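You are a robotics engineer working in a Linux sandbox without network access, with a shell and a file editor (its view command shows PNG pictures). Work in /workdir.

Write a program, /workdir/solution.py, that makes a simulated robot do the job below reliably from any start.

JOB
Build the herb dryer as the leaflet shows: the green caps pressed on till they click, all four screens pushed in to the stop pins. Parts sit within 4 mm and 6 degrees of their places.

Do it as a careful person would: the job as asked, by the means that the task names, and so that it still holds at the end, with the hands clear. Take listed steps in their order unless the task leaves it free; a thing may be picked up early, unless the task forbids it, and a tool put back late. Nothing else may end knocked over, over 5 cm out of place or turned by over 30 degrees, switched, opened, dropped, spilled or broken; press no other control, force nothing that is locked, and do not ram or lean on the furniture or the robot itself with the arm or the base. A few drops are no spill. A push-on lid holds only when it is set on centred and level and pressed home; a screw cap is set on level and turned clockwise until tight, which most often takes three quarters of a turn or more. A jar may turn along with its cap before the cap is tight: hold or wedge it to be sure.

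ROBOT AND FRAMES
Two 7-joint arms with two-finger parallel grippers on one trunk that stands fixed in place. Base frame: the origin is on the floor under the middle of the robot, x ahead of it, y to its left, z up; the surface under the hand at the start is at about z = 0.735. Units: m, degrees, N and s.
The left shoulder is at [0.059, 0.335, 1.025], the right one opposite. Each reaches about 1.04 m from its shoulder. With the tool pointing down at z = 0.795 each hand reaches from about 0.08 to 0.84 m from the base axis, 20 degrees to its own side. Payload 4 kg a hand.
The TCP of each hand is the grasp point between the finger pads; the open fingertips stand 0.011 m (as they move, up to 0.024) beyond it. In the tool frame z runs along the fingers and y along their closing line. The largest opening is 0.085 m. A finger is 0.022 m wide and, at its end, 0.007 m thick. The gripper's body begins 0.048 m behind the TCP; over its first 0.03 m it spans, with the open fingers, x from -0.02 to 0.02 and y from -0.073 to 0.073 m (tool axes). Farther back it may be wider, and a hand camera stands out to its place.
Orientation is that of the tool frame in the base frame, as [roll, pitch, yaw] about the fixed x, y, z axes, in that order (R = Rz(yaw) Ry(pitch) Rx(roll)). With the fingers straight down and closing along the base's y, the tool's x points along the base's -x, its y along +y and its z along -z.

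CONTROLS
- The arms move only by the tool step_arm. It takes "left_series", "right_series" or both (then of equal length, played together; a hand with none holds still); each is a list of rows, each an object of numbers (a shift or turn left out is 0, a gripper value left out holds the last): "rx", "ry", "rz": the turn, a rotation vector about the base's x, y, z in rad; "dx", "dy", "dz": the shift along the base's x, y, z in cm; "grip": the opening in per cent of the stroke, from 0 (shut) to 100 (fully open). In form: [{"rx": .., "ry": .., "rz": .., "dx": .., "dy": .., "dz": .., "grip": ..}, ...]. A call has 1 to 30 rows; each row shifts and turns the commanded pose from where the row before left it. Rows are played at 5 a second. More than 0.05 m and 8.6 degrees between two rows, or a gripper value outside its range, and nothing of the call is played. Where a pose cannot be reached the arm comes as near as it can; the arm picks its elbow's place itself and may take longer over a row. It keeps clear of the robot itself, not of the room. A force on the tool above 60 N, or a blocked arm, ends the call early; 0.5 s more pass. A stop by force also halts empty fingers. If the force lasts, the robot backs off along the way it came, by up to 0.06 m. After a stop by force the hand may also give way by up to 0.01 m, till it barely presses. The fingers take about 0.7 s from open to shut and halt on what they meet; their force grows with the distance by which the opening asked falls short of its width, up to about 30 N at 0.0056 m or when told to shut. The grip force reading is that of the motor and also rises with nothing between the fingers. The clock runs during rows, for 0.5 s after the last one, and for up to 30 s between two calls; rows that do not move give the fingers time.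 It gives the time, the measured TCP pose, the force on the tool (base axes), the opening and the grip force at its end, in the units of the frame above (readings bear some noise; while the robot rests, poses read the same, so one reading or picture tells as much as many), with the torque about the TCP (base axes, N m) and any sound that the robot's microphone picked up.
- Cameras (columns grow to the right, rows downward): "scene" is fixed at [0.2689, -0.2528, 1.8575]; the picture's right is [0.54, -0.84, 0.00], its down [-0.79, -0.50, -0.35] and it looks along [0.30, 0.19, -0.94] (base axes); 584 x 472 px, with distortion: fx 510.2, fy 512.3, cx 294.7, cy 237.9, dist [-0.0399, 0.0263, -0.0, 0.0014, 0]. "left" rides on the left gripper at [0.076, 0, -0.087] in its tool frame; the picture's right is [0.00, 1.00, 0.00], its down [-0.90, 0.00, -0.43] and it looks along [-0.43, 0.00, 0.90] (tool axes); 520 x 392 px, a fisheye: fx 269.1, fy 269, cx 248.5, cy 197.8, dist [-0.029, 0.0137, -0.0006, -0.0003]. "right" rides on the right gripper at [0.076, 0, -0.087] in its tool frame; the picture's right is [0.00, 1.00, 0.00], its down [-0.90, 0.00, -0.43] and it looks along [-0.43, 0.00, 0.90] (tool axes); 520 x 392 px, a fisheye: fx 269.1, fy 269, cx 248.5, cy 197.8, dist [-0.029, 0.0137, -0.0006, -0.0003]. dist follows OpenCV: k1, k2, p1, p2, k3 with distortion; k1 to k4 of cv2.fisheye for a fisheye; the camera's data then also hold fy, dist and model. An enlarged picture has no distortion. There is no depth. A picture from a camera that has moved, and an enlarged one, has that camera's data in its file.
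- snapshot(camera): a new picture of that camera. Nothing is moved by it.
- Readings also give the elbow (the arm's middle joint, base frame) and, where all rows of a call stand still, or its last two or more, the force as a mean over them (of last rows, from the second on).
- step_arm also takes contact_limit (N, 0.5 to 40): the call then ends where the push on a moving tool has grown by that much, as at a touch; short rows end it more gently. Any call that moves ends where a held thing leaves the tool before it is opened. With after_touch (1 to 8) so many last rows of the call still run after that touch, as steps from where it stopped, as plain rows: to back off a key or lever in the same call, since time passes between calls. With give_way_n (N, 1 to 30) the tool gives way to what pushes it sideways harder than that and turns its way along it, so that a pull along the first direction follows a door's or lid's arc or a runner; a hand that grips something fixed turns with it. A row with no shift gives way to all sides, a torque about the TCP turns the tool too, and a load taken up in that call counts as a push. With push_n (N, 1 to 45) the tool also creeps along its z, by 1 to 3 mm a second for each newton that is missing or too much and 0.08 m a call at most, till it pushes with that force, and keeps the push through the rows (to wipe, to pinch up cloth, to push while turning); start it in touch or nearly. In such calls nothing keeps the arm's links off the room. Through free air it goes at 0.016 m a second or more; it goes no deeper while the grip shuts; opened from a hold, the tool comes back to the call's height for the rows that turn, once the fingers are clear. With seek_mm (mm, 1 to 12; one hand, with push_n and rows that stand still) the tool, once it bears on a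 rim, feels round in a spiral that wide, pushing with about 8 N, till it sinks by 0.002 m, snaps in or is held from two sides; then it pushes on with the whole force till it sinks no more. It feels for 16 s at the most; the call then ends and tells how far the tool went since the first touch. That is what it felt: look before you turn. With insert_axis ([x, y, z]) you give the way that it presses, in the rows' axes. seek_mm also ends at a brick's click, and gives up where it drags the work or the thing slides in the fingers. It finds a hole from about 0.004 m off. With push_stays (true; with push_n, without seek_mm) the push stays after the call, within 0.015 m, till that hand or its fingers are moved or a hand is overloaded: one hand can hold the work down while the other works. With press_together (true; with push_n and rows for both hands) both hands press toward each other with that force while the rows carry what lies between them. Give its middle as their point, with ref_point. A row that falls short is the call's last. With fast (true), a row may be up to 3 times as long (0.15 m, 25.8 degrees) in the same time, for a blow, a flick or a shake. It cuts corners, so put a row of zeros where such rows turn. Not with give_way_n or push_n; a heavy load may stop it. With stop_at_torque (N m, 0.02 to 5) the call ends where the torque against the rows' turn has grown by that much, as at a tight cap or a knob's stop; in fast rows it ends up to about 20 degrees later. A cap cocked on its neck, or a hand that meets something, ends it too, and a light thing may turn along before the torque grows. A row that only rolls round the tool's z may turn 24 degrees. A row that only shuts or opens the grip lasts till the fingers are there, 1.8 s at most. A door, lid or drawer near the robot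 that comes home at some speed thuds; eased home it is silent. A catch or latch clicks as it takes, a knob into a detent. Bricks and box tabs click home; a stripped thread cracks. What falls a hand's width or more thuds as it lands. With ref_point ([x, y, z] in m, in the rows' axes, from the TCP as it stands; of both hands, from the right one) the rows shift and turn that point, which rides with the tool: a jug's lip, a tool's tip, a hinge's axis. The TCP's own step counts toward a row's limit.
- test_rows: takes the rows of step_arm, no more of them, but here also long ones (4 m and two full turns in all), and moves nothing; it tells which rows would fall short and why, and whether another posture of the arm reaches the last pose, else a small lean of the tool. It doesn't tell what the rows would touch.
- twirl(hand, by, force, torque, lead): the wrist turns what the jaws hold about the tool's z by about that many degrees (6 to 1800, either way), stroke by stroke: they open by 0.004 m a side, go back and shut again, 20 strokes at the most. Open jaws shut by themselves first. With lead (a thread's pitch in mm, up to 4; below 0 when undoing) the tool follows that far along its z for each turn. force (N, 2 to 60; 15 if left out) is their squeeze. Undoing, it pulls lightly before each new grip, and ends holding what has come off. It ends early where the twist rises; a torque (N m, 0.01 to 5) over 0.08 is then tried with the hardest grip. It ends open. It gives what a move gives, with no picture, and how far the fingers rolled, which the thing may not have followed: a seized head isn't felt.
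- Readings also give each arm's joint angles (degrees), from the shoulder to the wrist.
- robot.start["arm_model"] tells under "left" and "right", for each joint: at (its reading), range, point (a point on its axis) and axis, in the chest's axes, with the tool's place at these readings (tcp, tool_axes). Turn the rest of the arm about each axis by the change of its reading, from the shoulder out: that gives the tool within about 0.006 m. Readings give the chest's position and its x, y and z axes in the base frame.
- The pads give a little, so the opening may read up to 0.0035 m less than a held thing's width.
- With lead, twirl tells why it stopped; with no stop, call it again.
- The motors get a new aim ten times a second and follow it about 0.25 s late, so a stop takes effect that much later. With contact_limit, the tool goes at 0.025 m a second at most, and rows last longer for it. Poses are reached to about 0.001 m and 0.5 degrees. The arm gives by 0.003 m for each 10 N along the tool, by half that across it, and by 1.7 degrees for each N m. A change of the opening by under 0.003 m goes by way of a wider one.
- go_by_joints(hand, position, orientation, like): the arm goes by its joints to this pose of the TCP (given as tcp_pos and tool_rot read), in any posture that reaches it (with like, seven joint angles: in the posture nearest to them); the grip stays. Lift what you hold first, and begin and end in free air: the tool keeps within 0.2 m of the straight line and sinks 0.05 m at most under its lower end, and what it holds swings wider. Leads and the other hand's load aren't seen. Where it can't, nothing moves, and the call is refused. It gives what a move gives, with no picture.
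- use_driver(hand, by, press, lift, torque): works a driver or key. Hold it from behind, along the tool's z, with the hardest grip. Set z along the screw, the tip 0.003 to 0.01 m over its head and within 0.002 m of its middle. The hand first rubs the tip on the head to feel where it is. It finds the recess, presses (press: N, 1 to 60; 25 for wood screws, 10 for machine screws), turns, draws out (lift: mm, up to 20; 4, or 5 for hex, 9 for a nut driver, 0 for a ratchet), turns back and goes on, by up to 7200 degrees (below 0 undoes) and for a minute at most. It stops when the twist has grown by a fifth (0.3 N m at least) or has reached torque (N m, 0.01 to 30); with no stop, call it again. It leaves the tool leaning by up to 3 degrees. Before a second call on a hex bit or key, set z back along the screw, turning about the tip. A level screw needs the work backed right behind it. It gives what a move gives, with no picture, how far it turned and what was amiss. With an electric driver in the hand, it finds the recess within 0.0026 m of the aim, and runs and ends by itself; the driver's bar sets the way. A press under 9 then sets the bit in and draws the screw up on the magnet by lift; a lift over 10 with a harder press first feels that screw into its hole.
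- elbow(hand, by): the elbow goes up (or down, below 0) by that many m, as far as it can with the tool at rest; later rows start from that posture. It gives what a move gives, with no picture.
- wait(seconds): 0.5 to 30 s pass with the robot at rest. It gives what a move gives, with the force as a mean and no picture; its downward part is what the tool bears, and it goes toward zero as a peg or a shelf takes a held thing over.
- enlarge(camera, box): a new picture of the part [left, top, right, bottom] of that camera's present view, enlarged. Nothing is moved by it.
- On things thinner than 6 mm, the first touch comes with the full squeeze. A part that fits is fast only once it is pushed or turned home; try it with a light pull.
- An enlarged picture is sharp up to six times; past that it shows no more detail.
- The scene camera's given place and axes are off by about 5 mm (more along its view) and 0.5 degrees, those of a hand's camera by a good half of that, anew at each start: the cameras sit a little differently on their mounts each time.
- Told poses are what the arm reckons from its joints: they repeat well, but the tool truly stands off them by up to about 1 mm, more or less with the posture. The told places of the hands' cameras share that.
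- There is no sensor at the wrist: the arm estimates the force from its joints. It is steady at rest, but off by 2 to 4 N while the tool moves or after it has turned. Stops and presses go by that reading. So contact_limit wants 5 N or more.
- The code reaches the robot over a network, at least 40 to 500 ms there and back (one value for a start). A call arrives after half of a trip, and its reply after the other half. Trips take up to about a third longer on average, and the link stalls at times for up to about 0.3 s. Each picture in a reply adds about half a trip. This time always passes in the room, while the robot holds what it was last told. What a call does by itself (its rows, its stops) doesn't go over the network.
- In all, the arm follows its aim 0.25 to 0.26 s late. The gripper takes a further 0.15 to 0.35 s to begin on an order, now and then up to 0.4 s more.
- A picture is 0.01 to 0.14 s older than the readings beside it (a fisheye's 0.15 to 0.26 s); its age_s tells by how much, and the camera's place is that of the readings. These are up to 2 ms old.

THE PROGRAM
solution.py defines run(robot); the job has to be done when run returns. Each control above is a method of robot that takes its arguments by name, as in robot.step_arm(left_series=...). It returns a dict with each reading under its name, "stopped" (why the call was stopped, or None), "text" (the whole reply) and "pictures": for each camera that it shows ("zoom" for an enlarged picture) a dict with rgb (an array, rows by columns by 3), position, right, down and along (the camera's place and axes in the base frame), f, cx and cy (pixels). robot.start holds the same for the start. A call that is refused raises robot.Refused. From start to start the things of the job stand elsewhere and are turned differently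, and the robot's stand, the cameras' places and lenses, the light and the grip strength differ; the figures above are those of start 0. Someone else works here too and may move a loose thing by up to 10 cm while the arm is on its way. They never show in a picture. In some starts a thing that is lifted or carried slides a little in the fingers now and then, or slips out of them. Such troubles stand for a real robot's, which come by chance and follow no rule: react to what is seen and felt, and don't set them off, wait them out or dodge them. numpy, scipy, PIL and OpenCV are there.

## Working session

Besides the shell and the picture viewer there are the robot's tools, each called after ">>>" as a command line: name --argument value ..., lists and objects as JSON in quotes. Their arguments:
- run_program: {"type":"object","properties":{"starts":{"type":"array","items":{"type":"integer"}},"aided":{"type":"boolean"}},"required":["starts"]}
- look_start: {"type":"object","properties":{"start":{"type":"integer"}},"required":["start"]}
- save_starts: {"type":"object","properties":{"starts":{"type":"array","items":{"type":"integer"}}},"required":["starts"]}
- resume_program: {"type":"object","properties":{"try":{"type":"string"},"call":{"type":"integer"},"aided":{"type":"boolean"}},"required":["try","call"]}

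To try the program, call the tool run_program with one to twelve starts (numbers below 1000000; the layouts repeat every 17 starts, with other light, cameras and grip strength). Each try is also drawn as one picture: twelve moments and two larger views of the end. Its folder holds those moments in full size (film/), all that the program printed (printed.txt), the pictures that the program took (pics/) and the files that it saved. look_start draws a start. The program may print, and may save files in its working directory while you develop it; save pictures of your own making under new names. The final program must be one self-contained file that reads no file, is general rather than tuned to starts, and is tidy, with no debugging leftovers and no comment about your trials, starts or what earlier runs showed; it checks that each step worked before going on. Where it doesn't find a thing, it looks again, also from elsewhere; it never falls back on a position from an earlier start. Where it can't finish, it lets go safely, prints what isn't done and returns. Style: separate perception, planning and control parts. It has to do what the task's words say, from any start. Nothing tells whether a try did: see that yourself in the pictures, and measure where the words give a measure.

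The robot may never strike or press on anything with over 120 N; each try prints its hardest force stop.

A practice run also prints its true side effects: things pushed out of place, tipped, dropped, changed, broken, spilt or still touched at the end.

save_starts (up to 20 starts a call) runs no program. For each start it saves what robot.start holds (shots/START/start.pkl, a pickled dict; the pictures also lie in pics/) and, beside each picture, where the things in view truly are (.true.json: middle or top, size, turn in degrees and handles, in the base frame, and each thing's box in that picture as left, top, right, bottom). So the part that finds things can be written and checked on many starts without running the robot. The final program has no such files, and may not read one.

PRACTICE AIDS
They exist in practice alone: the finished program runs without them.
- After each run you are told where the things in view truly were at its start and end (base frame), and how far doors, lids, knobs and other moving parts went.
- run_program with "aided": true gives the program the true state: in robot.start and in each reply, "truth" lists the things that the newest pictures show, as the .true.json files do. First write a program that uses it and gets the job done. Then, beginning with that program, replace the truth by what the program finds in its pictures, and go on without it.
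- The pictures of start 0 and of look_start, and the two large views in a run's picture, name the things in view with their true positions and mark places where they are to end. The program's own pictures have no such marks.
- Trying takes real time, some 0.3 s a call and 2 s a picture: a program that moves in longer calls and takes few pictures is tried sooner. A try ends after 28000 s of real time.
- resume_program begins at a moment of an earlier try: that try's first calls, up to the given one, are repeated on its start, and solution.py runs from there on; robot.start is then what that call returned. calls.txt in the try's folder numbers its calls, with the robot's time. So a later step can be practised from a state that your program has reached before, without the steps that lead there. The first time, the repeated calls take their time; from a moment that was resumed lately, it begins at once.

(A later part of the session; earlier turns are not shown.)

```bash
cd /workdir && cat src/h_job.py
```

```text
def unlike(views, target, degrees):
    """A penalty for directions that lie within so many degrees of an earlier view."""
    return lambda directions: sum(
        np.maximum(degrees - angle_between(directions, view.eye - target), 0) / 3 for view in views)


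class Job:
    ATTEMPTS = 7
    LOOKOUTS = [(-0.09, 0.13), (-0.05, 0.44), (-0.09, -0.13), (-0.05, -0.44)]
    FURTHER_LOOKOUTS = [(0.15, -0.3), (-0.16, -0.28), (0.12, 0.0), (0.15, 0.3), (-0.16, 0.28)]
    NUDGES = [(0, 0)] * 3 + [(0, 0.6), (0, -0.6), (0, 0), (1, 0), (-1, 0), (0, 1.2), (0, -1.2)]

    def __init__(self, robot):
        self.arms = [Arm(robot, hand) for hand in HANDS]
        self.arms[0].other, self.arms[1].other = reversed(self.arms)
        self.parked = set()
        self.place = self.planner = self.origin = None
        self.steps, self.unheard_snaps = [], 0

    def run(self):
        self.get_bearings()
        self.steps = assembly_steps(self.place.base)
        self.assemble(survey_first=True)
        self.check_assembly()
        self.assemble(survey_first=False)

    def assemble(self, survey_first):
        """Works through the open steps. After a setback it looks over the whole table again."""
        while steps := self.open_steps():
            step = max(steps, key=lambda step: any(map(step.is_entered, self.place.loose)))
            try:
                if survey_first:
                    self.free_hands()
                    self.survey(steps)
                    survey_first = False
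                else:
                    self.fit_part(step)
                    self.secure_caps()
            except Setback as setback:
                print(f"{step.name}: {setback}")
                step.setbacks, survey_first = step.setbacks + 1, True
                if step.setbacks >= self.ATTEMPTS:
                    raise Setback(f"the {step.name} could not be fitted") from None

    def open_steps(self):
        """The steps that may be done now: the next one, or those of all caps that are still off."""
        steps = [step for step in self.steps if step.part is None]
        return [step for step in steps if step is steps[0] or step.shape is steps[0].shape is CAP]

    def check_assembly(self):
        """Looks over the finished dryer and reopens the steps whose parts seem to have moved."""
        views, dryer = [], Body(DRYER, self.place.base.pose)
        for _ in range(3):
            views = self.look_closely(dryer, dryer.surface, views, np.array([-1, 0, 0.8]), 30)
        self.place.line_up([[view] for view in views], [self.place.base], dryer.middle, [])
        seen = [Body(step.shape, step.part.pose) for step in self.steps]
        moved = [step for step, part in zip(self.steps, seen)
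                 if not (self.refit(part, views, leeway(2, 1), part.middle) and step.is_seated(part))]
        for step in moved:
            self.reopen(step)

    def reopen(self, step):
        if step.part:
            self.place.fitted.remove(step.part)
            self.place.loose.append(step.part)
            step.part = None

    def stand_clear(self):
        """Empties the hands and takes them away from the work."""
        for action in [self.free_hands] + [functools.partial(self.park, arm) for arm in self.arms]:
            try:
                if self.planner:
                    action()
            except Setback as setback:
                print(f"While standing clear: {setback}")

    # ---- getting about

    def swing(self, arm, goal):
        """Takes the arm to a posture by a free path; by another one if the robot refuses it."""
        for tries_left in reversed(range(4)):
            try:
                for posture in self.planner.route(arm, goal):
                    arm.swing_to(posture)
                return
            except Refusal:
                if not tries_left or arm.kinematics.is_refused(goal):
                    raise

    def park(self, arm):
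        """Takes the arm out of the way; the other one first if that hems it in."""
        if arm not in self.parked:
            try:
                self.swing(arm, self.planner.parking[arm])
            except Blocked:
                for one in (arm.other, arm):
                    self.swing(one, self.planner.parking[one])
            self.parked.add(arm)

    def travel(self, arm, goal):
        self.park(arm.other)
        self.parked.discard(arm)
        self.swing(arm, goal)

    def arm_for(self, point):
        """The arm on the point's side; near the middle, the one that is already at work."""
        return min(self.arms, key=lambda arm: abs(arm.kinematics.shoulder[1] - point[1])
                   + 0.2 * (arm in self.parked))

    # ---- looking

    def get_bearings(self):
        """Finds the base, calibrates both cameras on it and makes the arms agree on its place."""
        self.set_base(self.find_base())
        poses = []
        for arm in self.arms:
            poses.append(self.calibrate(arm))
            self.set_base(stepped(poses[0], step_between(poses[0], poses[-1]) / 2))
        for arm, pose in zip(self.arms, poses):
            arm.bias = shift(*self.place.base.pose[:3, 3] - pose[:3, 3])

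    def set_base(self, pose):
        self.place = Workplace(pose)
        self.planner = Planner(self.place, self.arms)

    def find_base(self):
        for rise in range(3):
            for arm in self.arms:
                if rise:
                    arm.slide_to(shift(-0.05, 0, 0.05) @ arm.pose)
                view = arm.wide_view() if rise else arm.view_of(arm.first_picture)
                if (pose := find_base(view, TABLE_HEIGHT)) is not None:
                    return pose
        raise Setback("the dryer's base is nowhere to be seen")

    def calibrate(self, arm):
        """Looks at the base from several sides to find how the camera sits on the hand."""
        base, views = self.place.base, []
        top = apply(base.pose, BASE.segments[:12, 0])

        def dislike(directions, tools):
            turns = [angle_between(tools[:, :3, 0], view.hand.pose[:3, 0]) for view in views]
            slant = (12, 38, 25, 38)[len(views) % 4]
            return (np.abs(angle_between(directions, UP) - slant) / 8
                    + unlike(views, base.middle, 35)(directions)
                    + sum(np.maximum(75 - turned, 0) / 12 for turned in turns))

        while len(views) < 10:
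            self.travel(arm, self.planner.viewpoint(arm, top, 0.28, dislike, base))
            views += arm.close_views(top)
            if len(views) >= 4 and (found := calibrate_camera(base, views, self.place.bodies(base))):
                arm.mount, pose = found
                return pose
        raise Setback(f"the {arm.hand} camera does not show the base clearly")

    def survey(self, steps):
        """Looks over the table, from more places if need be, and finds the dryer and all loose
        parts, also those that the steps may have left in it."""
        views = []
        for lookouts in (self.LOOKOUTS, self.FURTHER_LOOKOUTS):
            spots = apply(self.place.board.top, np.c_[lookouts, [0] * len(lookouts)])
            for spot in sorted(spots, key=lambda spot: self.arm_for(spot) in self.parked):
                views.append(self.overlook(self.arm_for(spot), spot))
            if not self.place.leaflet:
                self.place.find_leaflet(views)
            self.place.find_dryer(views)
            guesses = sum((step.stages_of_entry() for step in steps), self.place.parts_in_holders())
            self.place.find_loose_parts(views, guesses, thorough=lookouts is self.FURTHER_LOOKOUTS)
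            if self.place.leaflet and not self.place.missing():
                return

    def overlook(self, arm, spot):
        def dislike(directions, tools):
            return (angle_between(directions, np.array([-0.15, 0, 1])) / 8
                    + angle_between(tools[:, :3, 0], np.array([-1, 0, 0])) / 30)

        self.travel(arm, self.planner.viewpoint(arm, spot[None] + 0.2 * UP, 0.22, dislike))
        if arm.gap < 0.08:
            arm.set_gap(0.085)
        return arm.wide_view()

    def look_closely(self, part, points, views, wish, slant):
        """One more close view of a part, unlike the earlier ones, at about that slant to `wish`."""
        arm = self.arm_for(part.middle)

        def dislike(directions, _):
            return (np.abs(angle_between(directions, wish) - slant) / 15
                    + unlike(views, part.middle, 1.2 * slant + 10)(directions))

        distance = 0.18 + 0.8 * part.shape.radius
        self.travel(arm, self.planner.viewpoint(arm, points, distance, dislike, part))
        return [*views, *arm.close_views(points)]

    def inspect_loose(self, part):
        views = []
        for _ in range(2):
            views = self.look_closely(part, part.surface, views, UP, 22)
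        found = self.place.measure_loose(part, views)
        if found and part.shape is CAP and abs(part.pose[2, 2]) < 0.8:
            if mouth_evidence(part, views, self.place.bodies(part)) < 0.5:
                end = -np.sign(part.pose[0, 2]) * part.pose[:3, 2]
                views = self.look_closely(part, part.surface, views, end + 0.8 * UP, 0)
                found = self.place.measure_loose(part, views)
        if not found:
            raise Setback(f"the {part.shape.name} is not where it was")

    def inspect(self, part, step):
        """Measures a part that is not yet fitted, in the dryer or wherever it lies."""
        if step.is_entered(part):
            views, wish = [], step.direction + 0.6 * UP
            for _ in range(3):
                views = self.look_closely(part, self.with_margin(part), views, wish, 40)
            if self.measure_entered(part, step, [[view] for view in views]):
                return
        self.inspect_loose(part)

    @staticmethod
    def with_margin(part):
        return np.vstack([part.surface, ring(*part.middle - 0.01 * UP, 0.035, 8)])

    def measure_entered(self, part, step, outlooks, hands=()):
        """Measures a part against its guides. Tells whether two outlooks or more show both."""
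        mark = apply(part.pose, step.mark)
        trims = self.place.line_up(outlooks, step.guides, mark, list(hands))
        outlooks = [views for views, trim in zip(outlooks, trims) if trim is not None]
        return len(outlooks) > 1 and bool(
            self.refit(part, sum(outlooks, []), leeway(2, 1), mark, hands))

    def refit(self, body, views, spread, centre, hands=()):
        """Corrects a body's pose from new views. Gives the fit, or None if they do not show it."""
        others = [*hands, *self.place.bodies(body)]
        fit = fit_body(body, views, others, spread, shift(*centre))
        if (fit.support > 0.75
                or is_recognised(Body(body.shape, fit.pose), fit.support, views, others)):
            body.pose = fit.pose
            return fit
        return None

    def measure_load(self, arm, outlooks=None, point=None):
        """Finds how the part sits in the hand; by the hand's own camera if no outlooks are given."""
        part = arm.load
        if outlooks is None:
            outlooks, point = [arm.close_views(part.surface)], arm.pose[:3, 3]
        fit = fit_held(part, arm.trim @ arm.pose, arm.hold, outlooks,
                       [arm.body, *self.place.bodies(part)], point)
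        if not (fit.support > 0.5 if len(outlooks) > 1 else is_exact(part.shape, fit)):
            raise Setback(f"the {part.shape.name} does not sit in the fingers as it should")
        part.pose = fit.pose

    # ---- handling

    def fit_part(self, step):
        """Moves a part, as often as it takes, till it is known to sit in a place of its kind."""
        part = self.choose_part(step)
        for _ in range(6):
            self.inspect(part, step)
            if step.is_seated(part):
                self.accept(part, step)
            else:
                self.advance(part, step)
            if part in self.place.fitted + step.misfits:
                return
        raise Setback(f"the {part.shape.name} does not come to sit in its place")

    def accept(self, part, step):
        part.pose, step.part = step.resting_pose(part), part
        self.place.loose.remove(part)
        self.place.fitted.append(part)

    def advance(self, part, step):
        """Makes one move with a part: to its seat, or to where a better grasp can take it."""
        if step.is_entered(part):
            goal = Station(self.planner, part, part.pose, -step.offset(part))
            move = self.planner.transfer(goal, goal, self.planner.holds(part.shape))
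            if move is None:
                raise Setback(f"no hand gets at the {part.shape.name}")
            self.origin = None
            self.pick(part, move, np.zeros(3))
        else:
            upright = part.shape in IN_HOLDERS and part.pose[2, 2] > 0.9
            source = Station(self.planner, part, part.pose, UP * (0.07 if upright else 0.045))
            goal = self.seat_station(part, step)
            move = self.planner.next_transfer(part, source, goal)
            self.origin = source
            self.pick(part, move, source.way)
            self.travel(move.arm, move.place.away)
        if move.station is not goal:
            self.lay_down(move.arm, move.place)
        elif part.shape is CAP:
            self.leave_cap(move.arm, step, move.place)
        else:
            self.leave_part(move.arm, step, move.place)

    def seat_station(self, part, step):
        return Station(self.planner, part, step.seat(), step.way)

    def choose_part(self, step):
        """The part that is easiest to bring to the seat, from the seat's own side if possible."""
        def effort(part):
            needed = step_between(part.pose, part.nearest_twin(step.seat()))
            tries = sum(norm(spot - part.middle) < 15 * MM for spot in step.tried_spots)
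            return (not step.is_entered(part), norm(needed[:3]) + 0.2 * norm(needed[3:])
                    + 0.15 * tries + 0.35 * np.sign(step.side * needed[1]))

        parts = [part for part in self.place.loose
                 if part.shape is step.shape and part not in step.misfits]
        if not parts:
            step.misfits.clear()
            raise Setback(f"no {step.shape.name} that fits is in sight")
        part = min(parts, key=effort)
        step.tried_spots.append(part.middle)
        return part

    def pick(self, part, move, way):
        arm = move.arm
        part.pose = move.pick.pose
        self.park(arm.other)
        arm.set_gap(move.pick.opening)
        self.travel(arm, move.pick.outside)
        fit = self.refit(part, arm.close_views(part.surface), Workplace.FLAT, part.middle)
        if not (fit and is_exact(part.shape, fit)):
            raise Setback(f"the {part.shape.name} is not where it was")
        tool = part.pose @ move.grasp.pose
        if not (arm.feel_to(tool @ shift(z=-0.6 * APPROACH), pace=6 * MM)
                and arm.feel_to(tool, pace=4 * MM)):
            arm.slide_to(tool @ shift(z=-APPROACH))
            raise Setback(f"the hand met something on its way to the {part.shape.name}")
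        arm.grab(part, move.grasp.width)
        arm.slide_to(shift(*way) @ tool, pace=6 * MM)
        self.measure_load(arm, arm.close_views(part.surface))

    def lay_down(self, arm, reach):
        self.measure_load(arm, arm.close_views(arm.load.surface))
        arm.feel_to(arm.tool_for(reach.pose))
        arm.let_go(reach.opening)

    def free_hands(self):
        for arm in self.arms:
            if arm.load and not any(self.set_down(arm, *option) for option in self.refuges(arm.load)):
                raise Setback("there is no place to lay a part down")

    def refuges(self, part):
        """Where a part that is in the way can go, and how far short of that it may touch down: back
        where it came from, or else as low over the board as may be."""
        origins = [self.origin] if self.origin else []
        yield origins, 12 * MM
        for height in (0, 0.008, 0.02, 0.04, 0.065):
            yield self.planner.stages(part, height), np.inf
        yield origins, np.inf

    def set_down(self, arm, stations, shortfall):
        """Leaves the load at the handiest of the stations. Tells whether it could."""
        grasp = arm.grasp()
        reaches = filter(None, (station.reach(arm, grasp, arm.joints) for station in stations))
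        if reach := min(reaches, key=lambda reach: reach.cost, default=None):
            self.travel(arm, reach.away)
            above, down = arm.pose, arm.tool_for(reach.pose)
            arm.feel_to(shift(z=above[2, 3] - down[2, 3]) @ down)
            if arm.feel_to(down) or arm.way_to(down) < shortfall:
                arm.let_go(reach.opening)
            else:
                arm.slide_to(above)
        return not arm.load

    # ---- fitting

    def post_watcher(self, arm, step, reach):
        """Has the other hand look down at the gates from aside, across the direction in which the
        holding hand's camera is blind to long edges; from a new place if it is watching them
        already. Gives the arms that watch them."""
        points = np.vstack([step.surroundings(gate, (6 * MM, 6 * MM, 0)) for gate in step.gates()])
        own, former = ((one.pose @ CAMERA)[:3, 3] - points.mean(0) for one in (arm, arm.other))
        top, watching = points[np.argmax(points[:, 2])], arm.other not in self.parked
        blind = unit(own - own @ step.direction * step.direction) * (step.shape is not CAP)

        def dislike(directions, tools):
            return (np.maximum(np.abs(angle_between(directions, own) - 90) - 20, 0) / 6
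                    + np.maximum(angle_between((tools @ CAMERA)[:, :3, 3] - top, UP) - 75, 0) / 2
                    + watching * np.maximum(45 - angle_between(directions, former), 0) / 4
                    + 8 * (directions @ blind) ** 2)

        try:
            posture = self.planner.viewpoint(arm.other, points, 0.25, dislike, arm.load,
                                             [reach.outside, reach.inside, reach.away])
            self.parked.discard(arm.other)
            self.swing(arm.other, posture)
        except Setback:
            return [arm]
        return [arm, arm.other]

    def sight(self, watchers, step, gate, line_up=True):
        """Measures the held part and what it goes into, in the same pictures."""
        arm = watchers[0]
        wide, near = (step.surroundings(gate, radius * MM) for radius in (40, 14))
        for one in watchers if line_up else ():
            one.trim = LEVEL
        outlooks = [one.close_views(np.vstack([arm.load.surface, wide]), near) for one in watchers]
        opening = apply(step.held_at(gate.distance), gate.lead).mean(0)
        if line_up:
            trims = self.place.line_up(outlooks, gate.guides, opening, [arm.body])
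            for one, trim in zip(watchers, trims):
                one.trim = LEVEL if trim is None else trim
        elif step.shape is SCREEN and any(
                self.place.has_given_way(guide, step.direction, sum(outlooks, []), [arm.body])
                for guide in gate.guides):
            raise Setback("the screen pushes the dryer along")
        self.measure_load(arm, outlooks, opening)

    def pass_gate(self, watchers, step, gate, nudge):
        """Lines the held part up before an opening and puts it in a little. Tells if it went in."""
        arm = watchers[0]
        for _ in range(3):
            self.sight(watchers, step, gate)
            waiting = step.held_at(gate.distance + step.standoff)
            if arm.load.is_near(waiting, 3, 1.5):
                break
            arm.feel_to(arm.tool_for(waiting))
        aside = shift(*np.array(nudge) * MM)
        arm.feel_to(arm.tool_for(aside @ step.held_at(gate.distance + 3 * MM)), pace=4 * MM)
        before = arm.pose
        inside = aside @ step.held_at(gate.distance - step.probe)
        arm.feel_to(arm.tool_for(inside), pace=step.probe / 5)
        self.sight(watchers, step, gate, line_up=False)
        if step.distance_left(arm.load, gate) < gate.distance - 0.55 * step.probe:
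            return True
        arm.slide_to(shift(*(step.standoff - 3 * MM) * step.direction) @ before, pace=4 * MM)
        return False

    def insert(self, arm, step, reach):
        """Takes the held part through its gates to the seat. Gives the arms that watch it."""
        start = arm.pose
        try:
            watchers = self.post_watcher(arm, step, reach)
            ahead = [gate for gate in step.gates()
                     if step.distance_left(arm.load, gate) > gate.distance - 3 * MM]
            for number, gate in enumerate(ahead):
                if number:
                    arm.feel_to(arm.tool_for(step.held_at(gate.distance + step.standoff)), 5 * MM)
                for misses, nudge in enumerate(self.NUDGES):
                    if misses in (2, 5):
                        watchers = self.post_watcher(arm, step, reach)
                    if self.pass_gate(watchers, step, gate, nudge):
                        break
                else:
                    raise Setback(f"the {step.shape.name} does not go in")
            arm.feel_to(arm.tool_for(step.held_at(4 * MM)), pace=4 * MM)
            arm.feel_to(arm.tool_for(step.held_at(-step.push)), pace=MM)
        except Setback:
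            back = (start[:3, 3] - arm.pose[:3, 3]) @ step.direction
            arm.feel_to(shift(*back * step.direction) @ arm.pose, limit=15)
            raise
        return watchers

    def leave_part(self, arm, step, reach):
        part, watchers = arm.load, self.insert(arm, step, reach)
        arm.let_go(reach.opening)
        outlooks = [one.close_views(self.with_margin(part)) for one in watchers]
        if self.measure_entered(part, step, outlooks, [arm.body]) and step.is_seated(part):
            self.accept(part, step)

    def leave_cap(self, arm, step, reach):
        """A cap does not snap onto every dowel, so it is tried on one after the other."""
        cap = arm.load
        while not self.snap_on(arm, step, reach):
            step.misfits.append(cap)
            arm.slide_to(arm.tool_for(shift(*step.way) @ step.seat()), pace=5 * MM)
            others = [(one, self.seat_station(cap, one).reach(arm, arm.grasp(), arm.joints))
                      for one in self.open_steps() if cap not in one.misfits]
            step, reach = min(((one, reach) for one, reach in others if reach),
                              key=lambda entry: norm(entry[0].offset(cap)), default=(None, None))
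            if step is None:
                return self.free_hands()
            self.travel(arm, reach.away)
        step.snapped = True
        arm.let_go(reach.opening)
        self.accept(cap, step)

    def snap_on(self, arm, step, reach):
        """Presses the held cap onto a dowel. Tells whether it clicked or else is fast, so that
        the frame comes along on a light pull."""
        snaps, frame = self.heard("snap"), step.frame.part
        watchers = self.insert(arm, step, reach)
        for pulls_left in (2, 1, 0):
            if self.heard("snap") == snaps:
                arm.slide_to(arm.tool_for(step.held_at(-9 * MM)), limit=16, pace=1.5 * MM)
            if self.heard("snap") > snaps or not pulls_left:
                self.unheard_snaps += self.heard("snap") == snaps
                return True
            arm.slide_to(shift(z=7 * MM) @ arm.pose, pace=3 * MM)
            views = sum((one.close_views(frame.surface) for one in watchers), [])
            low, high = (fit_body(Body(FRAME, shift(z=rise) @ frame.pose), views,
                                  [arm.body, *self.place.bodies(frame)], leeway(1, 0.5)).support
                         for rise in (0, 6 * MM))
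            if low > high - 0.05:
                return False

    def secure_caps(self):
        """Once a cap was heard to pop, presses on the caps, the latest first, till one clicks."""
        steps = [step for step in self.steps if step.shape is CAP and step.snapped]
        for part in reversed(self.place.fitted):
            if part.shape is CAP and self.fast_caps() < len(steps):
                self.press_home(part)
        if self.fast_caps() < len(steps):
            self.unheard_snaps -= self.fast_caps()
            for step in steps:
                step.snapped = False
                self.reopen(step)
            raise Setback("a cap has come loose")

    def press_home(self, cap):
        station = Station(self.planner, cap, cap.pose, 0.03 * UP)
        holds = [(arm, press, 0) for arm in self.arms for press in presses()]
        if move := self.planner.transfer(station, station, holds):
            arm, tool, snaps = move.arm, move.pick.pose @ move.grasp.pose, self.heard("snap")
            self.travel(arm, move.pick.away)
            arm.set_gap(0)
            for force in (12, 22):
                if self.heard("snap") == snaps:
                    arm.slide_to(shift(z=3 * MM) @ tool, pace=5 * MM)
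                    arm.slide_to(shift(z=-force * MM) @ tool, limit=force, pace=1.5 * MM)
            arm.slide_to(shift(*station.way) @ tool)

    def heard(self, sound):
        return sum(arm.sounds.count(sound) for arm in self.arms)

    def fast_caps(self):
        return self.heard("snap") + self.unheard_snaps - self.heard("pop")


def run(robot):
    job = Job(robot)
    try:
        job.run()
        outcome = "The herb dryer is built."
    except Setback as setback:
        left = ", ".join(step.name for step in job.steps if step.part is None) or "everything"
        outcome = f"Stopped because {setback}. Not done: {left}."
    job.stand_clear()
    print(outcome)
```

```bash
cd /workdir && sed -n 318,375p src/a_geometry.py && cat src/c_find.py
```

```text
    rods=[(x, 0, 164, 186, 4) for x in (-48.2, 48.2)],
    edges=[[(-x, y, z0), (-x, y, z1), (x, y, z1), (x, y, z0), (-x, y, z0)]
           for y in (-4.45, 4.45) for x, z0, z1 in ((60, 0, 164.7), (38.2, 29, 143))]
    + [[(x, -4.5, z), (x, 4.5, z)] for x in (-60, 60) for z in (0, 164.7)]
    + [rectangle(-60, 60, 4.5, 13.5, z - 6) for z in RUNNER_TOPS]
    + [[(-60, 13.5, z - 6), (-60, 13.5, z - 3), (-52, 13.5, z), (52, 13.5, z), (60, 13.5, z - 3),
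        (60, 13.5, z - 6)] for z in RUNNER_TOPS]
    + [[(-60, 13.5, z - 3), (-60, 4.5, z - 3), (-52, 4.5, z), (52, 4.5, z), (60, 4.5, z - 3),
        (60, 13.5, z - 3)] for z in RUNNER_TOPS]
    + [ring(x, 0, 187, 2.5) for x in (-48.2, 48.2)],
    rounds=[lathe(x, 0, [(4, 164.8), (4, 184.7), (2.5, 187)]) for x in (-48.2, 48.2)],
    colours={"yellow": [(x, 0, z) for x in (-49, 49) for z in (12, 40, 72, 104, 150)],
             "brown": [(0, 9, z - 3) for z in RUNNER_TOPS[1:]]},
    rests=[turn("x", 90), turn("x", -90)])

# A rail's origin is its middle; it runs along y.
RAIL = Shape(
    "top rail", boxes=[(-10, 10, -98, 98, -6, 6)],
    edges=[rectangle(-10, 10, -98, 98, z) for z in (-6, 6)]
    + [[(x, y, -6), (x, y, 6)] for x in (-10, 10) for y in (-98, 98)]
    + [ring(0, y, z, 5.1) for y in (-81, -35, 35, 81) for z in (-6, 6)],
    colours={"brown": [(0, y, 0) for y in (-92, -65, -50, -15, 15, 50, 65, 92)]},
    rests=[LEVEL, turn("y", 90)], twins=[LEVEL] + [turn(axis, 180) for axis in "xyz"])

# A cap's origin is its middle; its mouth faces -z.
CAP = Shape(
    "green cap", rods=[(0, 0, -9, 9, 9.5)], edges=[ring(0, 0, -9, 4.8)],
    rounds=[lathe(0, 0, fillet(9.5, -9, -0.5) + fillet(9.5, 9, 2))],
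    colours={"green": ring(0, 0, 0, 5.5, 6)[1:]},
    rests=[LEVEL, turn("y", 90), turn("y", 180)], twins=ROUND)

# A pin's origin is its tip.
PIN = Shape(
    "stop pin", rods=[(0, 0, 0, 176, 3.5), (0, 0, 175, 191, 9)],
    rounds=[lathe(0, 0, [(2, 0), (3.5, 3), (3.5, 175)]),
            lathe(0, 0, [(9, 175)] + fillet(9, 191, 2))],
    colours={"red": ring(0, 0, 183, 4, 4)[1:]}, rests=[turn("y", 88.2)], twins=ROUND)

# A screen's origin is the middle of its underside; the handle points along -x.
SCREEN_RIM = [(-50, -72), (-42, -75), (42, -75), (50, -72), (50, 72), (42, 75), (-42, 75),
              (-50, 72), (-50, -72)]
SCREEN = Shape(
    "screen",
    boxes=[(-50, -41, -72, 72, 0, 16), (41, 50, -72, 72, 0, 16), (-43, 43, -75, -66, 0, 16),
           (-43, 43, 66, 75, 0, 16), (-43, 43, -68, 68, 0, 2), (-74, -49, -8.5, 8.5, 0, 16)],
    edges=[[(x, y, z) for x, y in SCREEN_RIM] for z in (0, 16)]
    + [rectangle(-41, 41, -66, 66, 16)],
    rounds=[np.vstack([lathe(x, y, fillet(1.5, 0, -1.5) + fillet(1.5, 16, 1.5))[::3]
                       for x in (-72.5, -51.5) for y in (-7, 7)])],
    colours={"yellow": [(x, y, 8) for x in (-45.5, 45.5) for y in (-55, -25, 25, 55)]
             + [(x, y, 8) for x in (-25, 25) for y in (-70.5, 70.5)], "brown": [(-62, 0, 8)]},
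    rests=[LEVEL, turn("x", 180), turn("y", 90)])

KIT = {FRAME: 2, PIN: 2, SCREEN: 4, RAIL: 2, CAP: 4}
IN_HOLDERS = {
    FRAME: [shift(0.01, 0, -0.026) @ turn("z", yaw) @ shift(y=-0.34) for yaw in (0, 180)],
    PIN: [shift(-0.105, y, -0.026) for y in (-0.34, 0.34)]}



def colour_match(body, views, others):
    """The share of a body's sample points that show their colour, as a mean over its colours."""
    shares = []
    for name, points in body.shape.colours.items():
        points, hits = apply(body.pose, points), []
        for view in views:
            seen = view.sees(points, others)
            seen &= ~body.hides(points + 16 * MM * unit(view.eye - points), view.eye)
            hits.extend(has_colour(tint(view.colours(points)) - view.board_tint, name)[seen])
        if hits:
            shares.append(np.mean(hits))
    return np.mean(shares) if shares else 0.3


def is_recognised(body, support, views, others):
    """Whether edges and colours together show that the body is there."""
    colour = colour_match(body, views, others)
    return support > 0.45 and colour > 0.25 and support + 0.5 * colour > 0.9


class FlatMap:
    """Several views laid over each other on one level plane, as maps of edges and colours."""

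    CELL = 2 * MM
    DIRECTIONS = 8

    def __init__(self, views, plane, bounds, bodies):
        grid = np.meshgrid(*[np.arange(*ends, self.CELL) for ends in bounds], 0.0)
        self.cells = np.stack(grid, axis=-1)[:, :, 0]
        points = apply(plane, self.cells)
        across = ring(0, 0, 0, 1, 2 * self.DIRECTIONS)[:self.DIRECTIONS, :2].astype(np.float32)
        weights, total = 1e-3, 0.4e-3
        for view in views:
            coarse = points[1::3, 1::3]
            seen = view.sees(coarse.reshape(-1, 3), bodies).reshape(coarse.shape[:2])
            weight = (seen * unit(view.eye - coarse)[..., 2] ** 6).astype(np.float32)
            weight = cv2.resize(weight, points.shape[1::-1])
            flat = sample(view.rgb, view.project(points))
            slopes, tints = contrast(flat, 0.8), tint(flat) - view.board_tint
            layers = [cv2.dilate(edge_response(slopes, direction), None) for direction in across]
            layers += [has_colour(tints, name).astype(np.float32) for name in COLOURS]
            weights, total = weights + weight, total + weight * np.array(layers)
        layers = np.array([cv2.GaussianBlur(layer, (0, 0), 0.7) for layer in total / weights])
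        self.edges = layers[:self.DIRECTIONS]
        self.colours = dict(zip(COLOURS, layers[self.DIRECTIONS:]))

    def match(self, points, tangents, colours):
        """For each cell, how well a pattern of edges and colours fits when it is centred there."""
        def shifted(layer, point):
            move = np.c_[np.eye(2), -np.round(point[:2] / self.CELL)]
            return cv2.warpAffine(layer, move, layer.shape[::-1], flags=cv2.INTER_NEAREST)

        score = np.mean([sum(shifted(self.colours[name], point) for point in at) / len(at)
                         for name, at in colours.items()], axis=0)
        score[score < 0.65] = 0
        rows, columns = np.nonzero(score)
        across = (heading(tangents.T) + 90) / 180
        bins = np.round(across * self.DIRECTIONS).astype(int) % self.DIRECTIONS
        x, y = np.round(points[:, :2] / self.CELL).astype(int).T
        score[rows, columns] *= self.edges[
            bins, np.clip(rows[:, None] + y, 0, score.shape[0] - 1),
            np.clip(columns[:, None] + x, 0, score.shape[1] - 1)].mean(1)
        return score


def likely_poses(shape, rest, views, ground, bounds, bodies, count=6):
    """The best places for a shape that lies on a level ground, as (score, pose)."""
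    model = Body(shape, shape.lying(rest))
    points, tangents = model.edge_points(0.4 * UP, min(shape.radius / 8, 5 * MM))
    level = np.abs(points[:, 2] - points[:, 2:]) < 4 * MM
    common = level.sum(1) > 0.6 * level.sum(1).max()
    chosen = level[np.argmax(np.where(common, points[:, 2], -1))]
    flat = FlatMap(views, ground @ shift(z=np.median(points[chosen, 2])), bounds, bodies)
    yaws = [turn("z", yaw) for yaw in ([0] if shape is CAP else range(0, 360, 3))]
    best, best_yaw = np.zeros(flat.cells.shape[:2]), np.zeros(flat.cells.shape[:2], int)
    for index, yaw in enumerate(yaws):
        score = flat.match(apply(yaw, points[chosen]), apply(yaw, tangents[chosen]),
                           {name: apply(yaw @ model.pose, at) for name, at in shape.colours.items()})
        best_yaw[score > best] = index
        best = np.maximum(best, score)
    found = []
    while len(found) < count and best.max() > 0.1:
        cell = np.unravel_index(best.argmax(), best.shape)
        pose = ground @ shift(*flat.cells[cell]) @ yaws[best_yaw[cell]] @ model.pose
        found.append((best[cell], pose))
        best[norm(flat.cells - flat.cells[cell]) < 16 * MM] = 0
    return found


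def mouth_evidence(cap, views, others):
    """Above 0 if the cap's end faces look as they should: dark at the mouth, plain at the top."""
    votes = []
    for view, end in itertools.product(views, (-1, 1)):
        face = apply(cap.pose, np.vstack([ring(0, 0, 9 * end, r, 8)[1:] for r in (2, 7)]) * MM)
        facing = angle_between(view.eye - face[0], end * cap.pose[:3, 2]) < 62
        if facing and view.sees(face, others).all():
            inner, outer = np.median(view.colours(face).sum(1).reshape(2, -1), axis=1)
            votes.append(end * np.clip((inner / (outer + 1) - 0.68) / 0.2, -1, 1))
    return np.mean(votes) if votes else 0.0


def fit_cap(middle, views, others):
    """Fits a cap that lies in any way: first its axis, then which end is its mouth."""
    attitudes = [LEVEL] + [turn("ZY", [yaw, tilt]) for tilt, turned in ((45, 360), (90, 180))
                           for yaw in range(0, turned, turned // 6)]
    rough = sorted((fit_body(Body(CAP, shift(*middle) @ attitude), views, others,
                             leeway(3, (12, 12, 0.1))) for attitude in attitudes),
                   key=lambda fit: fit.support)
    fits = [fit_body(Body(CAP, fit.pose @ turn("y", flip)), views, others, leeway(1, (5, 5, 0.1)))
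            for fit in rough[-2:] for flip in (0, 180)]
    return max(fits, key=lambda fit: fit.support
               + 0.3 * min(mouth_evidence(Body(CAP, fit.pose), views, others), 0))


def overlap(body, other, margin):
    """The share of a body's sample points that lie within the margin of another body."""
    core = apply(body.pose, np.vstack(list(body.shape.colours.values())))
    return np.mean(other.distance(core, 2 * margin) < margin)


class Workplace:
    """What is known of the things on the table. Mirages are parts that seemed to be there from
    afar but were not on a close look."""

    SEARCHED = (-0.33, 0.40), (-0.60, 0.62)
    FLAT = leeway((1.5, 1.5, 0.05), (0.1, 0.1, 2))
    DRIFT = {BASE: (0.01, 0.01, 0.01), FRAME: (2, 4, 0.01), RAIL: (2, 3, 0.01)}
    PLAY = {FRAME: leeway((0.5, 0.3, 0.02), (0.7, 0.02, 0.08)),
            RAIL: leeway((0.7, 0.7, 0.02), (0.02, 0.02, 0.3))}

    def __init__(self, base_pose):
        self.base, self.board, self.table = (Body(s, base_pose) for s in (BASE, BOARD, TABLE))
        self.grounds = [self.base, self.board, self.table]
        self.fixtures = self.grounds + [Body(HOLDERS, base_pose), Body(WALLS, base_pose)]
        self.loose, self.fitted = self.parts_in_holders(), []
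        self.leaflet, self.mirages = None, []

    def parts_in_holders(self):
        return [Body(shape, self.board.pose @ pose)
                for shape, poses in IN_HOLDERS.items() for pose in poses]

    def bodies(self, but=None):
        return [body for body in [*self.fixtures, *self.loose, *self.fitted, self.leaflet]
                if body is not but and body is not None]

    def missing(self):
        return [shape for shape, count in KIT.items()
                if sum(body.shape is shape for body in self.bodies()) < count]

    def ground_under(self, point):
        """The uppermost of base, board and table that lies under the point, if any."""
        for ground in self.grounds:
            at = apply(inv(ground.pose), point)
            if np.all((at > ground.shape.low)[:2] & (at < ground.shape.high)[:2]):
                return ground
        return None

    def find_dryer(self, views):
        """Follows the base, and all that is fitted to it, if it has been shifted."""
        dryer, top = [self.base, *self.fitted], self.board.top

        def fit_at(pose):
            carried = [Body(part.shape, pose @ inv(self.base.pose) @ part.pose) for part in dryer]
            return fit_body(carried[0], views, carried[1:], leeway((3, 3, 0.05), (0.05, 0.05, 2)))

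        fit = fit_at(self.base.pose)
        if fit.support < 0.75:
            found = likely_poses(BASE, LEVEL, views, top, ((-0.22, 0.22), (-0.25, 0.25)), [], 4)
            fit = max([fit] + [fit_at(pose @ turn("z", 180 * (pose[0, 0] < 0))) for _, pose in found],
                      key=lambda fit: fit.support)
        if fit.support > 0.55 and not self.base.is_near(fit.pose, 3, 1):
            x, y, _ = fit.pose[:3, 3]
            pose = shift(x, y, self.base.pose[2, 3]) @ turn("z", heading(fit.pose[:, 0]))
            move = pose @ inv(self.base.pose)
            for body in dryer:
                body.pose = move @ body.pose

    def find_leaflet(self, views):
        bounds = (0.1, 0.5), self.SEARCHED[1]
        fits = [fit_body(Body(LEAFLET, pose), views, self.fixtures,
                         leeway((5, 15, 1), (0.2, 1, 2)), shift(*pose[:3, 3]))
                for _, pose in likely_poses(LEAFLET, LEAFLET.rests[0], views,
                                            self.table.top, bounds, self.fixtures, 3)]
        best = max(fits, key=lambda fit: fit.support, default=None)
        if best and best.support > 0.5:
            self.leaflet = Body(LEAFLET, best.pose)

    def find_loose_parts(self, views, guesses, thorough):
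        """Looks for all parts that are not yet fitted: where they were and where they are guessed
        to be, then all over in their usual attitude and, if thorough, in any attitude."""
        guesses, self.loose = self.loose + guesses, []
        for guess in guesses:
            if guess.shape in self.missing():
                self._admit(guess, views, leeway((3, 2, 1), 1.5))
        for shape in self.missing():
            self._search(shape, shape.rests[:1], [self.board, self.table], views)
        for shape in self.missing() if thorough else ():
            self._search(shape, shape.rests, self.grounds, views)

    def _search(self, shape, rests, grounds, views):
        found = [(score, pose) for rest, ground in itertools.product(rests, grounds)
                 for score, pose in likely_poses(shape, rest, views, ground.top,
                                                 self._bounds(ground, shape), self.bodies())
                 if score > 0.35 and self._lies_on(Body(shape, pose), ground)]
        for _, pose in sorted(found, key=lambda entry: -entry[0]):
            if shape in self.missing():
                self._admit(Body(shape, pose), views, leeway((3, 3, 2), 2))

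    def _bounds(self, ground, shape):
        low, high = ground.shape.low[:2] - shape.radius, ground.shape.high[:2] + shape.radius
        return np.clip([low, high], *np.transpose(self.SEARCHED)).T

    def _lies_on(self, body, ground):
        grounds = [self.ground_under(point) for point in ring(*body.middle, 6 * MM, 4)]
        return ground in grounds and self.ground_under(body.middle) is not None

    def _admit(self, body, views, spread):
        others, parts = self.bodies(), self.loose + self.fitted
        if any(overlap(body, part, 2 * MM) > 0.2 for part in parts):
            return
        fit = fit_body(body, views, others, spread, shift(*body.pose[:3, 3]))
        body.pose = fit.pose
        doubtful = any(overlap(body, mirage, 10 * MM) > 0.5
                       for mirage in self.mirages if mirage.shape is body.shape)
        double = any(overlap(body, part, 5 * MM) > 0.5 for part in parts if part.shape is body.shape)
        if not double and is_recognised(body, fit.support - 0.2 * doubtful, views, others):
            self.loose.append(body)

    def measure_loose(self, part, views):
        """Finds a part's exact pose, however it lies, in close views. Tells if it is there."""
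        others, centre, believed = self.bodies(but=part), shift(*part.middle), part.pose
        if part.shape is CAP:
            best = fit_cap(part.middle, views, others)
        else:
            rolls = (0, -30, 30, 90) if part.shape is RAIL else (0,)
            fits = [fit_body(Body(part.shape, part.pose @ turn("y", roll)), views, others,
                             leeway(3, 3), centre) for roll in rolls]
            best = max(fits, key=lambda fit: fit.support)
        part.pose = best.pose
        if not is_recognised(part, best.support - 0.2 * (part.shape is RAIL), views, others):
            part.pose = believed
            self.mirages.append(Body(part.shape, believed))
            return False
        self._settle(part, views, best.support)
        return True

    def _settle(self, part, views, support):
        """Lays a part exactly flat, and on the ground, if it nearly is and the views agree. One
        that lies aslant is only kept from reaching into the ground."""
        part.pose = shift(z=-clearance(self.grounds, part.surface, 0).min()) @ part.pose
        centre = shift(*part.middle)
        ups = [(part.pose @ twin @ inv(rest))[:3, 2]
               for rest in part.shape.rests for twin in part.shape.twins]
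        up = max(ups, key=lambda axis: axis[2])
        if angle_between(up, UP) < 12:
            flat = Body(part.shape, centre @ inv(along(part.middle, up)) @ part.pose)
            ground = (self.ground_under(part.middle) or self.table).top
            if abs(height := flat.surface[:, 2].min() - ground[2, 3]) < 3.5 * MM:
                flat.pose = shift(z=-height) @ flat.pose
            fits = [fit_body(flat, [view], self.bodies(but=part), self.FLAT, centre)
                    for view in views]
            if np.mean([fit.support for fit in fits]) > support - 0.06:
                steps = [step_between(flat.pose, fit.pose) for fit in fits]
                part.pose = stepped(flat.pose, np.mean(steps, axis=0))

    def line_up(self, outlooks, guides, point, others):
        """Measures fitted parts from several outlooks and shifts the views so that near the point
        they all agree on these parts. Gives each outlook's shift, or None where it shows none."""
        doubts = MM * np.array([(0.8, 0.8, 0.8)] * len(outlooks)
                               + [self.DRIFT[guide.shape] for guide in guides])
        rows, values, shown = list(np.diag(1 / doubts.ravel())), [0.0] * doubts.size, set()
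        for (k, views), (j, guide) in itertools.product(enumerate(outlooks),
                                                        enumerate(guides, len(outlooks))):
            for direction, move in self._apparent_moves(views, guide, point, others):
                row = np.zeros(doubts.shape)
                row[j], row[k] = direction, -direction
                rows.append(row.ravel())
                values.append(direction @ move)
                shown.add(k)
        shifts = [shift(*move) for move in (np.linalg.pinv(rows) @ values).reshape(-1, 3)]
        for k in shown:
            for view in outlooks[k]:
                view.pose, view.doubt = shifts[k] @ view.pose, 0.3
        for guide, move in zip(guides, shifts[len(outlooks):]):
            if shown and guide is not self.base:
                guide.pose = self.planted(guide.shape, move @ guide.pose)
                fit = fit_body(guide, sum((outlooks[k] for k in shown), []),
                               others + self.bodies(guide), self.PLAY[guide.shape])
                if fit.support > 0.5:
                    guide.pose = self.planted(guide.shape, fit.pose)
        return [shifts[k] if k in shown else None for k in range(len(outlooks))]

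    def _apparent_moves(self, views, guide, point, others):
        """How a guide seems to have moved at the point, once for each direction in which the views
        show that well; a direction's length is its weight. No move shows along the line of sight,
        nor along edges that all run alike."""
        frame = along(point, views[0].eye - point)
        fit, _ = fit_warily(guide, views, others + self.bodies(guide),
                            leeway((2.5, 2.5, 0.05), 0.15), leeway((3.5, 3.5, 1), 0.8), frame)
        move = apply(fit.pose @ inv(guide.pose), point) - point
        variances, axes = np.linalg.eigh(fit.covariance[:2, :2])
        return [(frame[:3, :2] @ axis / np.hypot(doubt, 0.15 * MM), move)
                for doubt, axis in zip(np.sqrt(variances), axes.T)
                if fit.support > 0.5 and doubt < 0.35 * MM]

    def has_given_way(self, guide, direction, views, others):
        """Whether a fitted part has been pushed off along the direction."""
        fit, moved = fit_warily(guide, views, others + self.bodies(guide), leeway(1, 0.2),
                                leeway((1, 1, 14), 0.4), along(guide.middle, direction))
        return moved and abs(step_between(guide.pose, fit.pose)[:3] @ direction) > 5 * MM

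    def planted(self, shape, pose):
        """A fitted frame's foot stands in its slot, whatever its top does."""
        if shape is not FRAME:
            return pose
        x, y, _ = apply(inv(self.base.pose) @ pose, (0, 0, 0.18))
        foot = np.array([x, np.sign(y) * 0.0807, -SLOT_DEPTH])
        yaw = heading((inv(self.base.pose) @ pose)[:, 0])
        return self.base.pose @ along(foot, np.array([0, y - foot[1], 0.18])) @ turn("z", yaw)


def find_base(view, table_height):
    """The dryer's base in a wide view, or None."""
    ground = shift(z=table_height + BASE.low[2] - TABLE.high[2])
    spread = leeway((3, 3, 1), (0.3, 0.3, 1.5))
    for _, pose in likely_poses(BASE, LEVEL, [view], ground, ((0.15, 1.0), (-0.6, 0.6)), [], 3):
        fits = [fit_body(Body(BASE, pose @ turn("z", yaw)), [view], [], spread) for yaw in (0, 180)]
        best = max(fits, key=lambda fit: fit.support + 0.05 * fit.pose[0, 0])
        if best.support > 0.7:
            return shift(*best.pose[:3, 3]) @ turn("z", heading(best.pose[:, 0]))
    return None


def calibrate_camera(base, views, others):
    """From views of the base out of several directions: how the camera truly sits on its mount,
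    and where the base truly is. None if too few of the views agree on that."""
    base = Body(BASE, fit_body(base, views, others, leeway(7, (0.001, 0.001, 1.5))).pose)
    fits = [fit_body(base, [view], others, leeway(3, 0.5)) for view in views]
    good = [(view.pose, fit) for view, fit in zip(views, fits) if fit.support > 0.75]

    def unpack(x):
        return from_twist(x[:6]), base.pose @ from_twist(np.r_[x[6:9], 0, 0, x[9]])

    def misfits(x):
        mount, pose = unpack(x)
        parts = [x[:6] / leeway(3, 0.4)]
        for camera, fit in good:
            doubt = fit.covariance + np.diag(leeway(0.3, 0.05) ** 2)
            error = to_twist(inv(pose) @ camera @ mount @ inv(camera) @ fit.pose)
            parts.append(np.linalg.cholesky(inv(doubt)).T @ error)
        return np.concatenate(parts)

    solution = least_squares(misfits, np.zeros(10), x_scale=MM, loss="soft_l1", f_scale=2)
    plausible, *agreeing = np.abs(solution.fun).reshape(-1, 6).max(1) < 5
    return unpack(solution.x) if plausible and sum(agreeing) >= 4 else None
```

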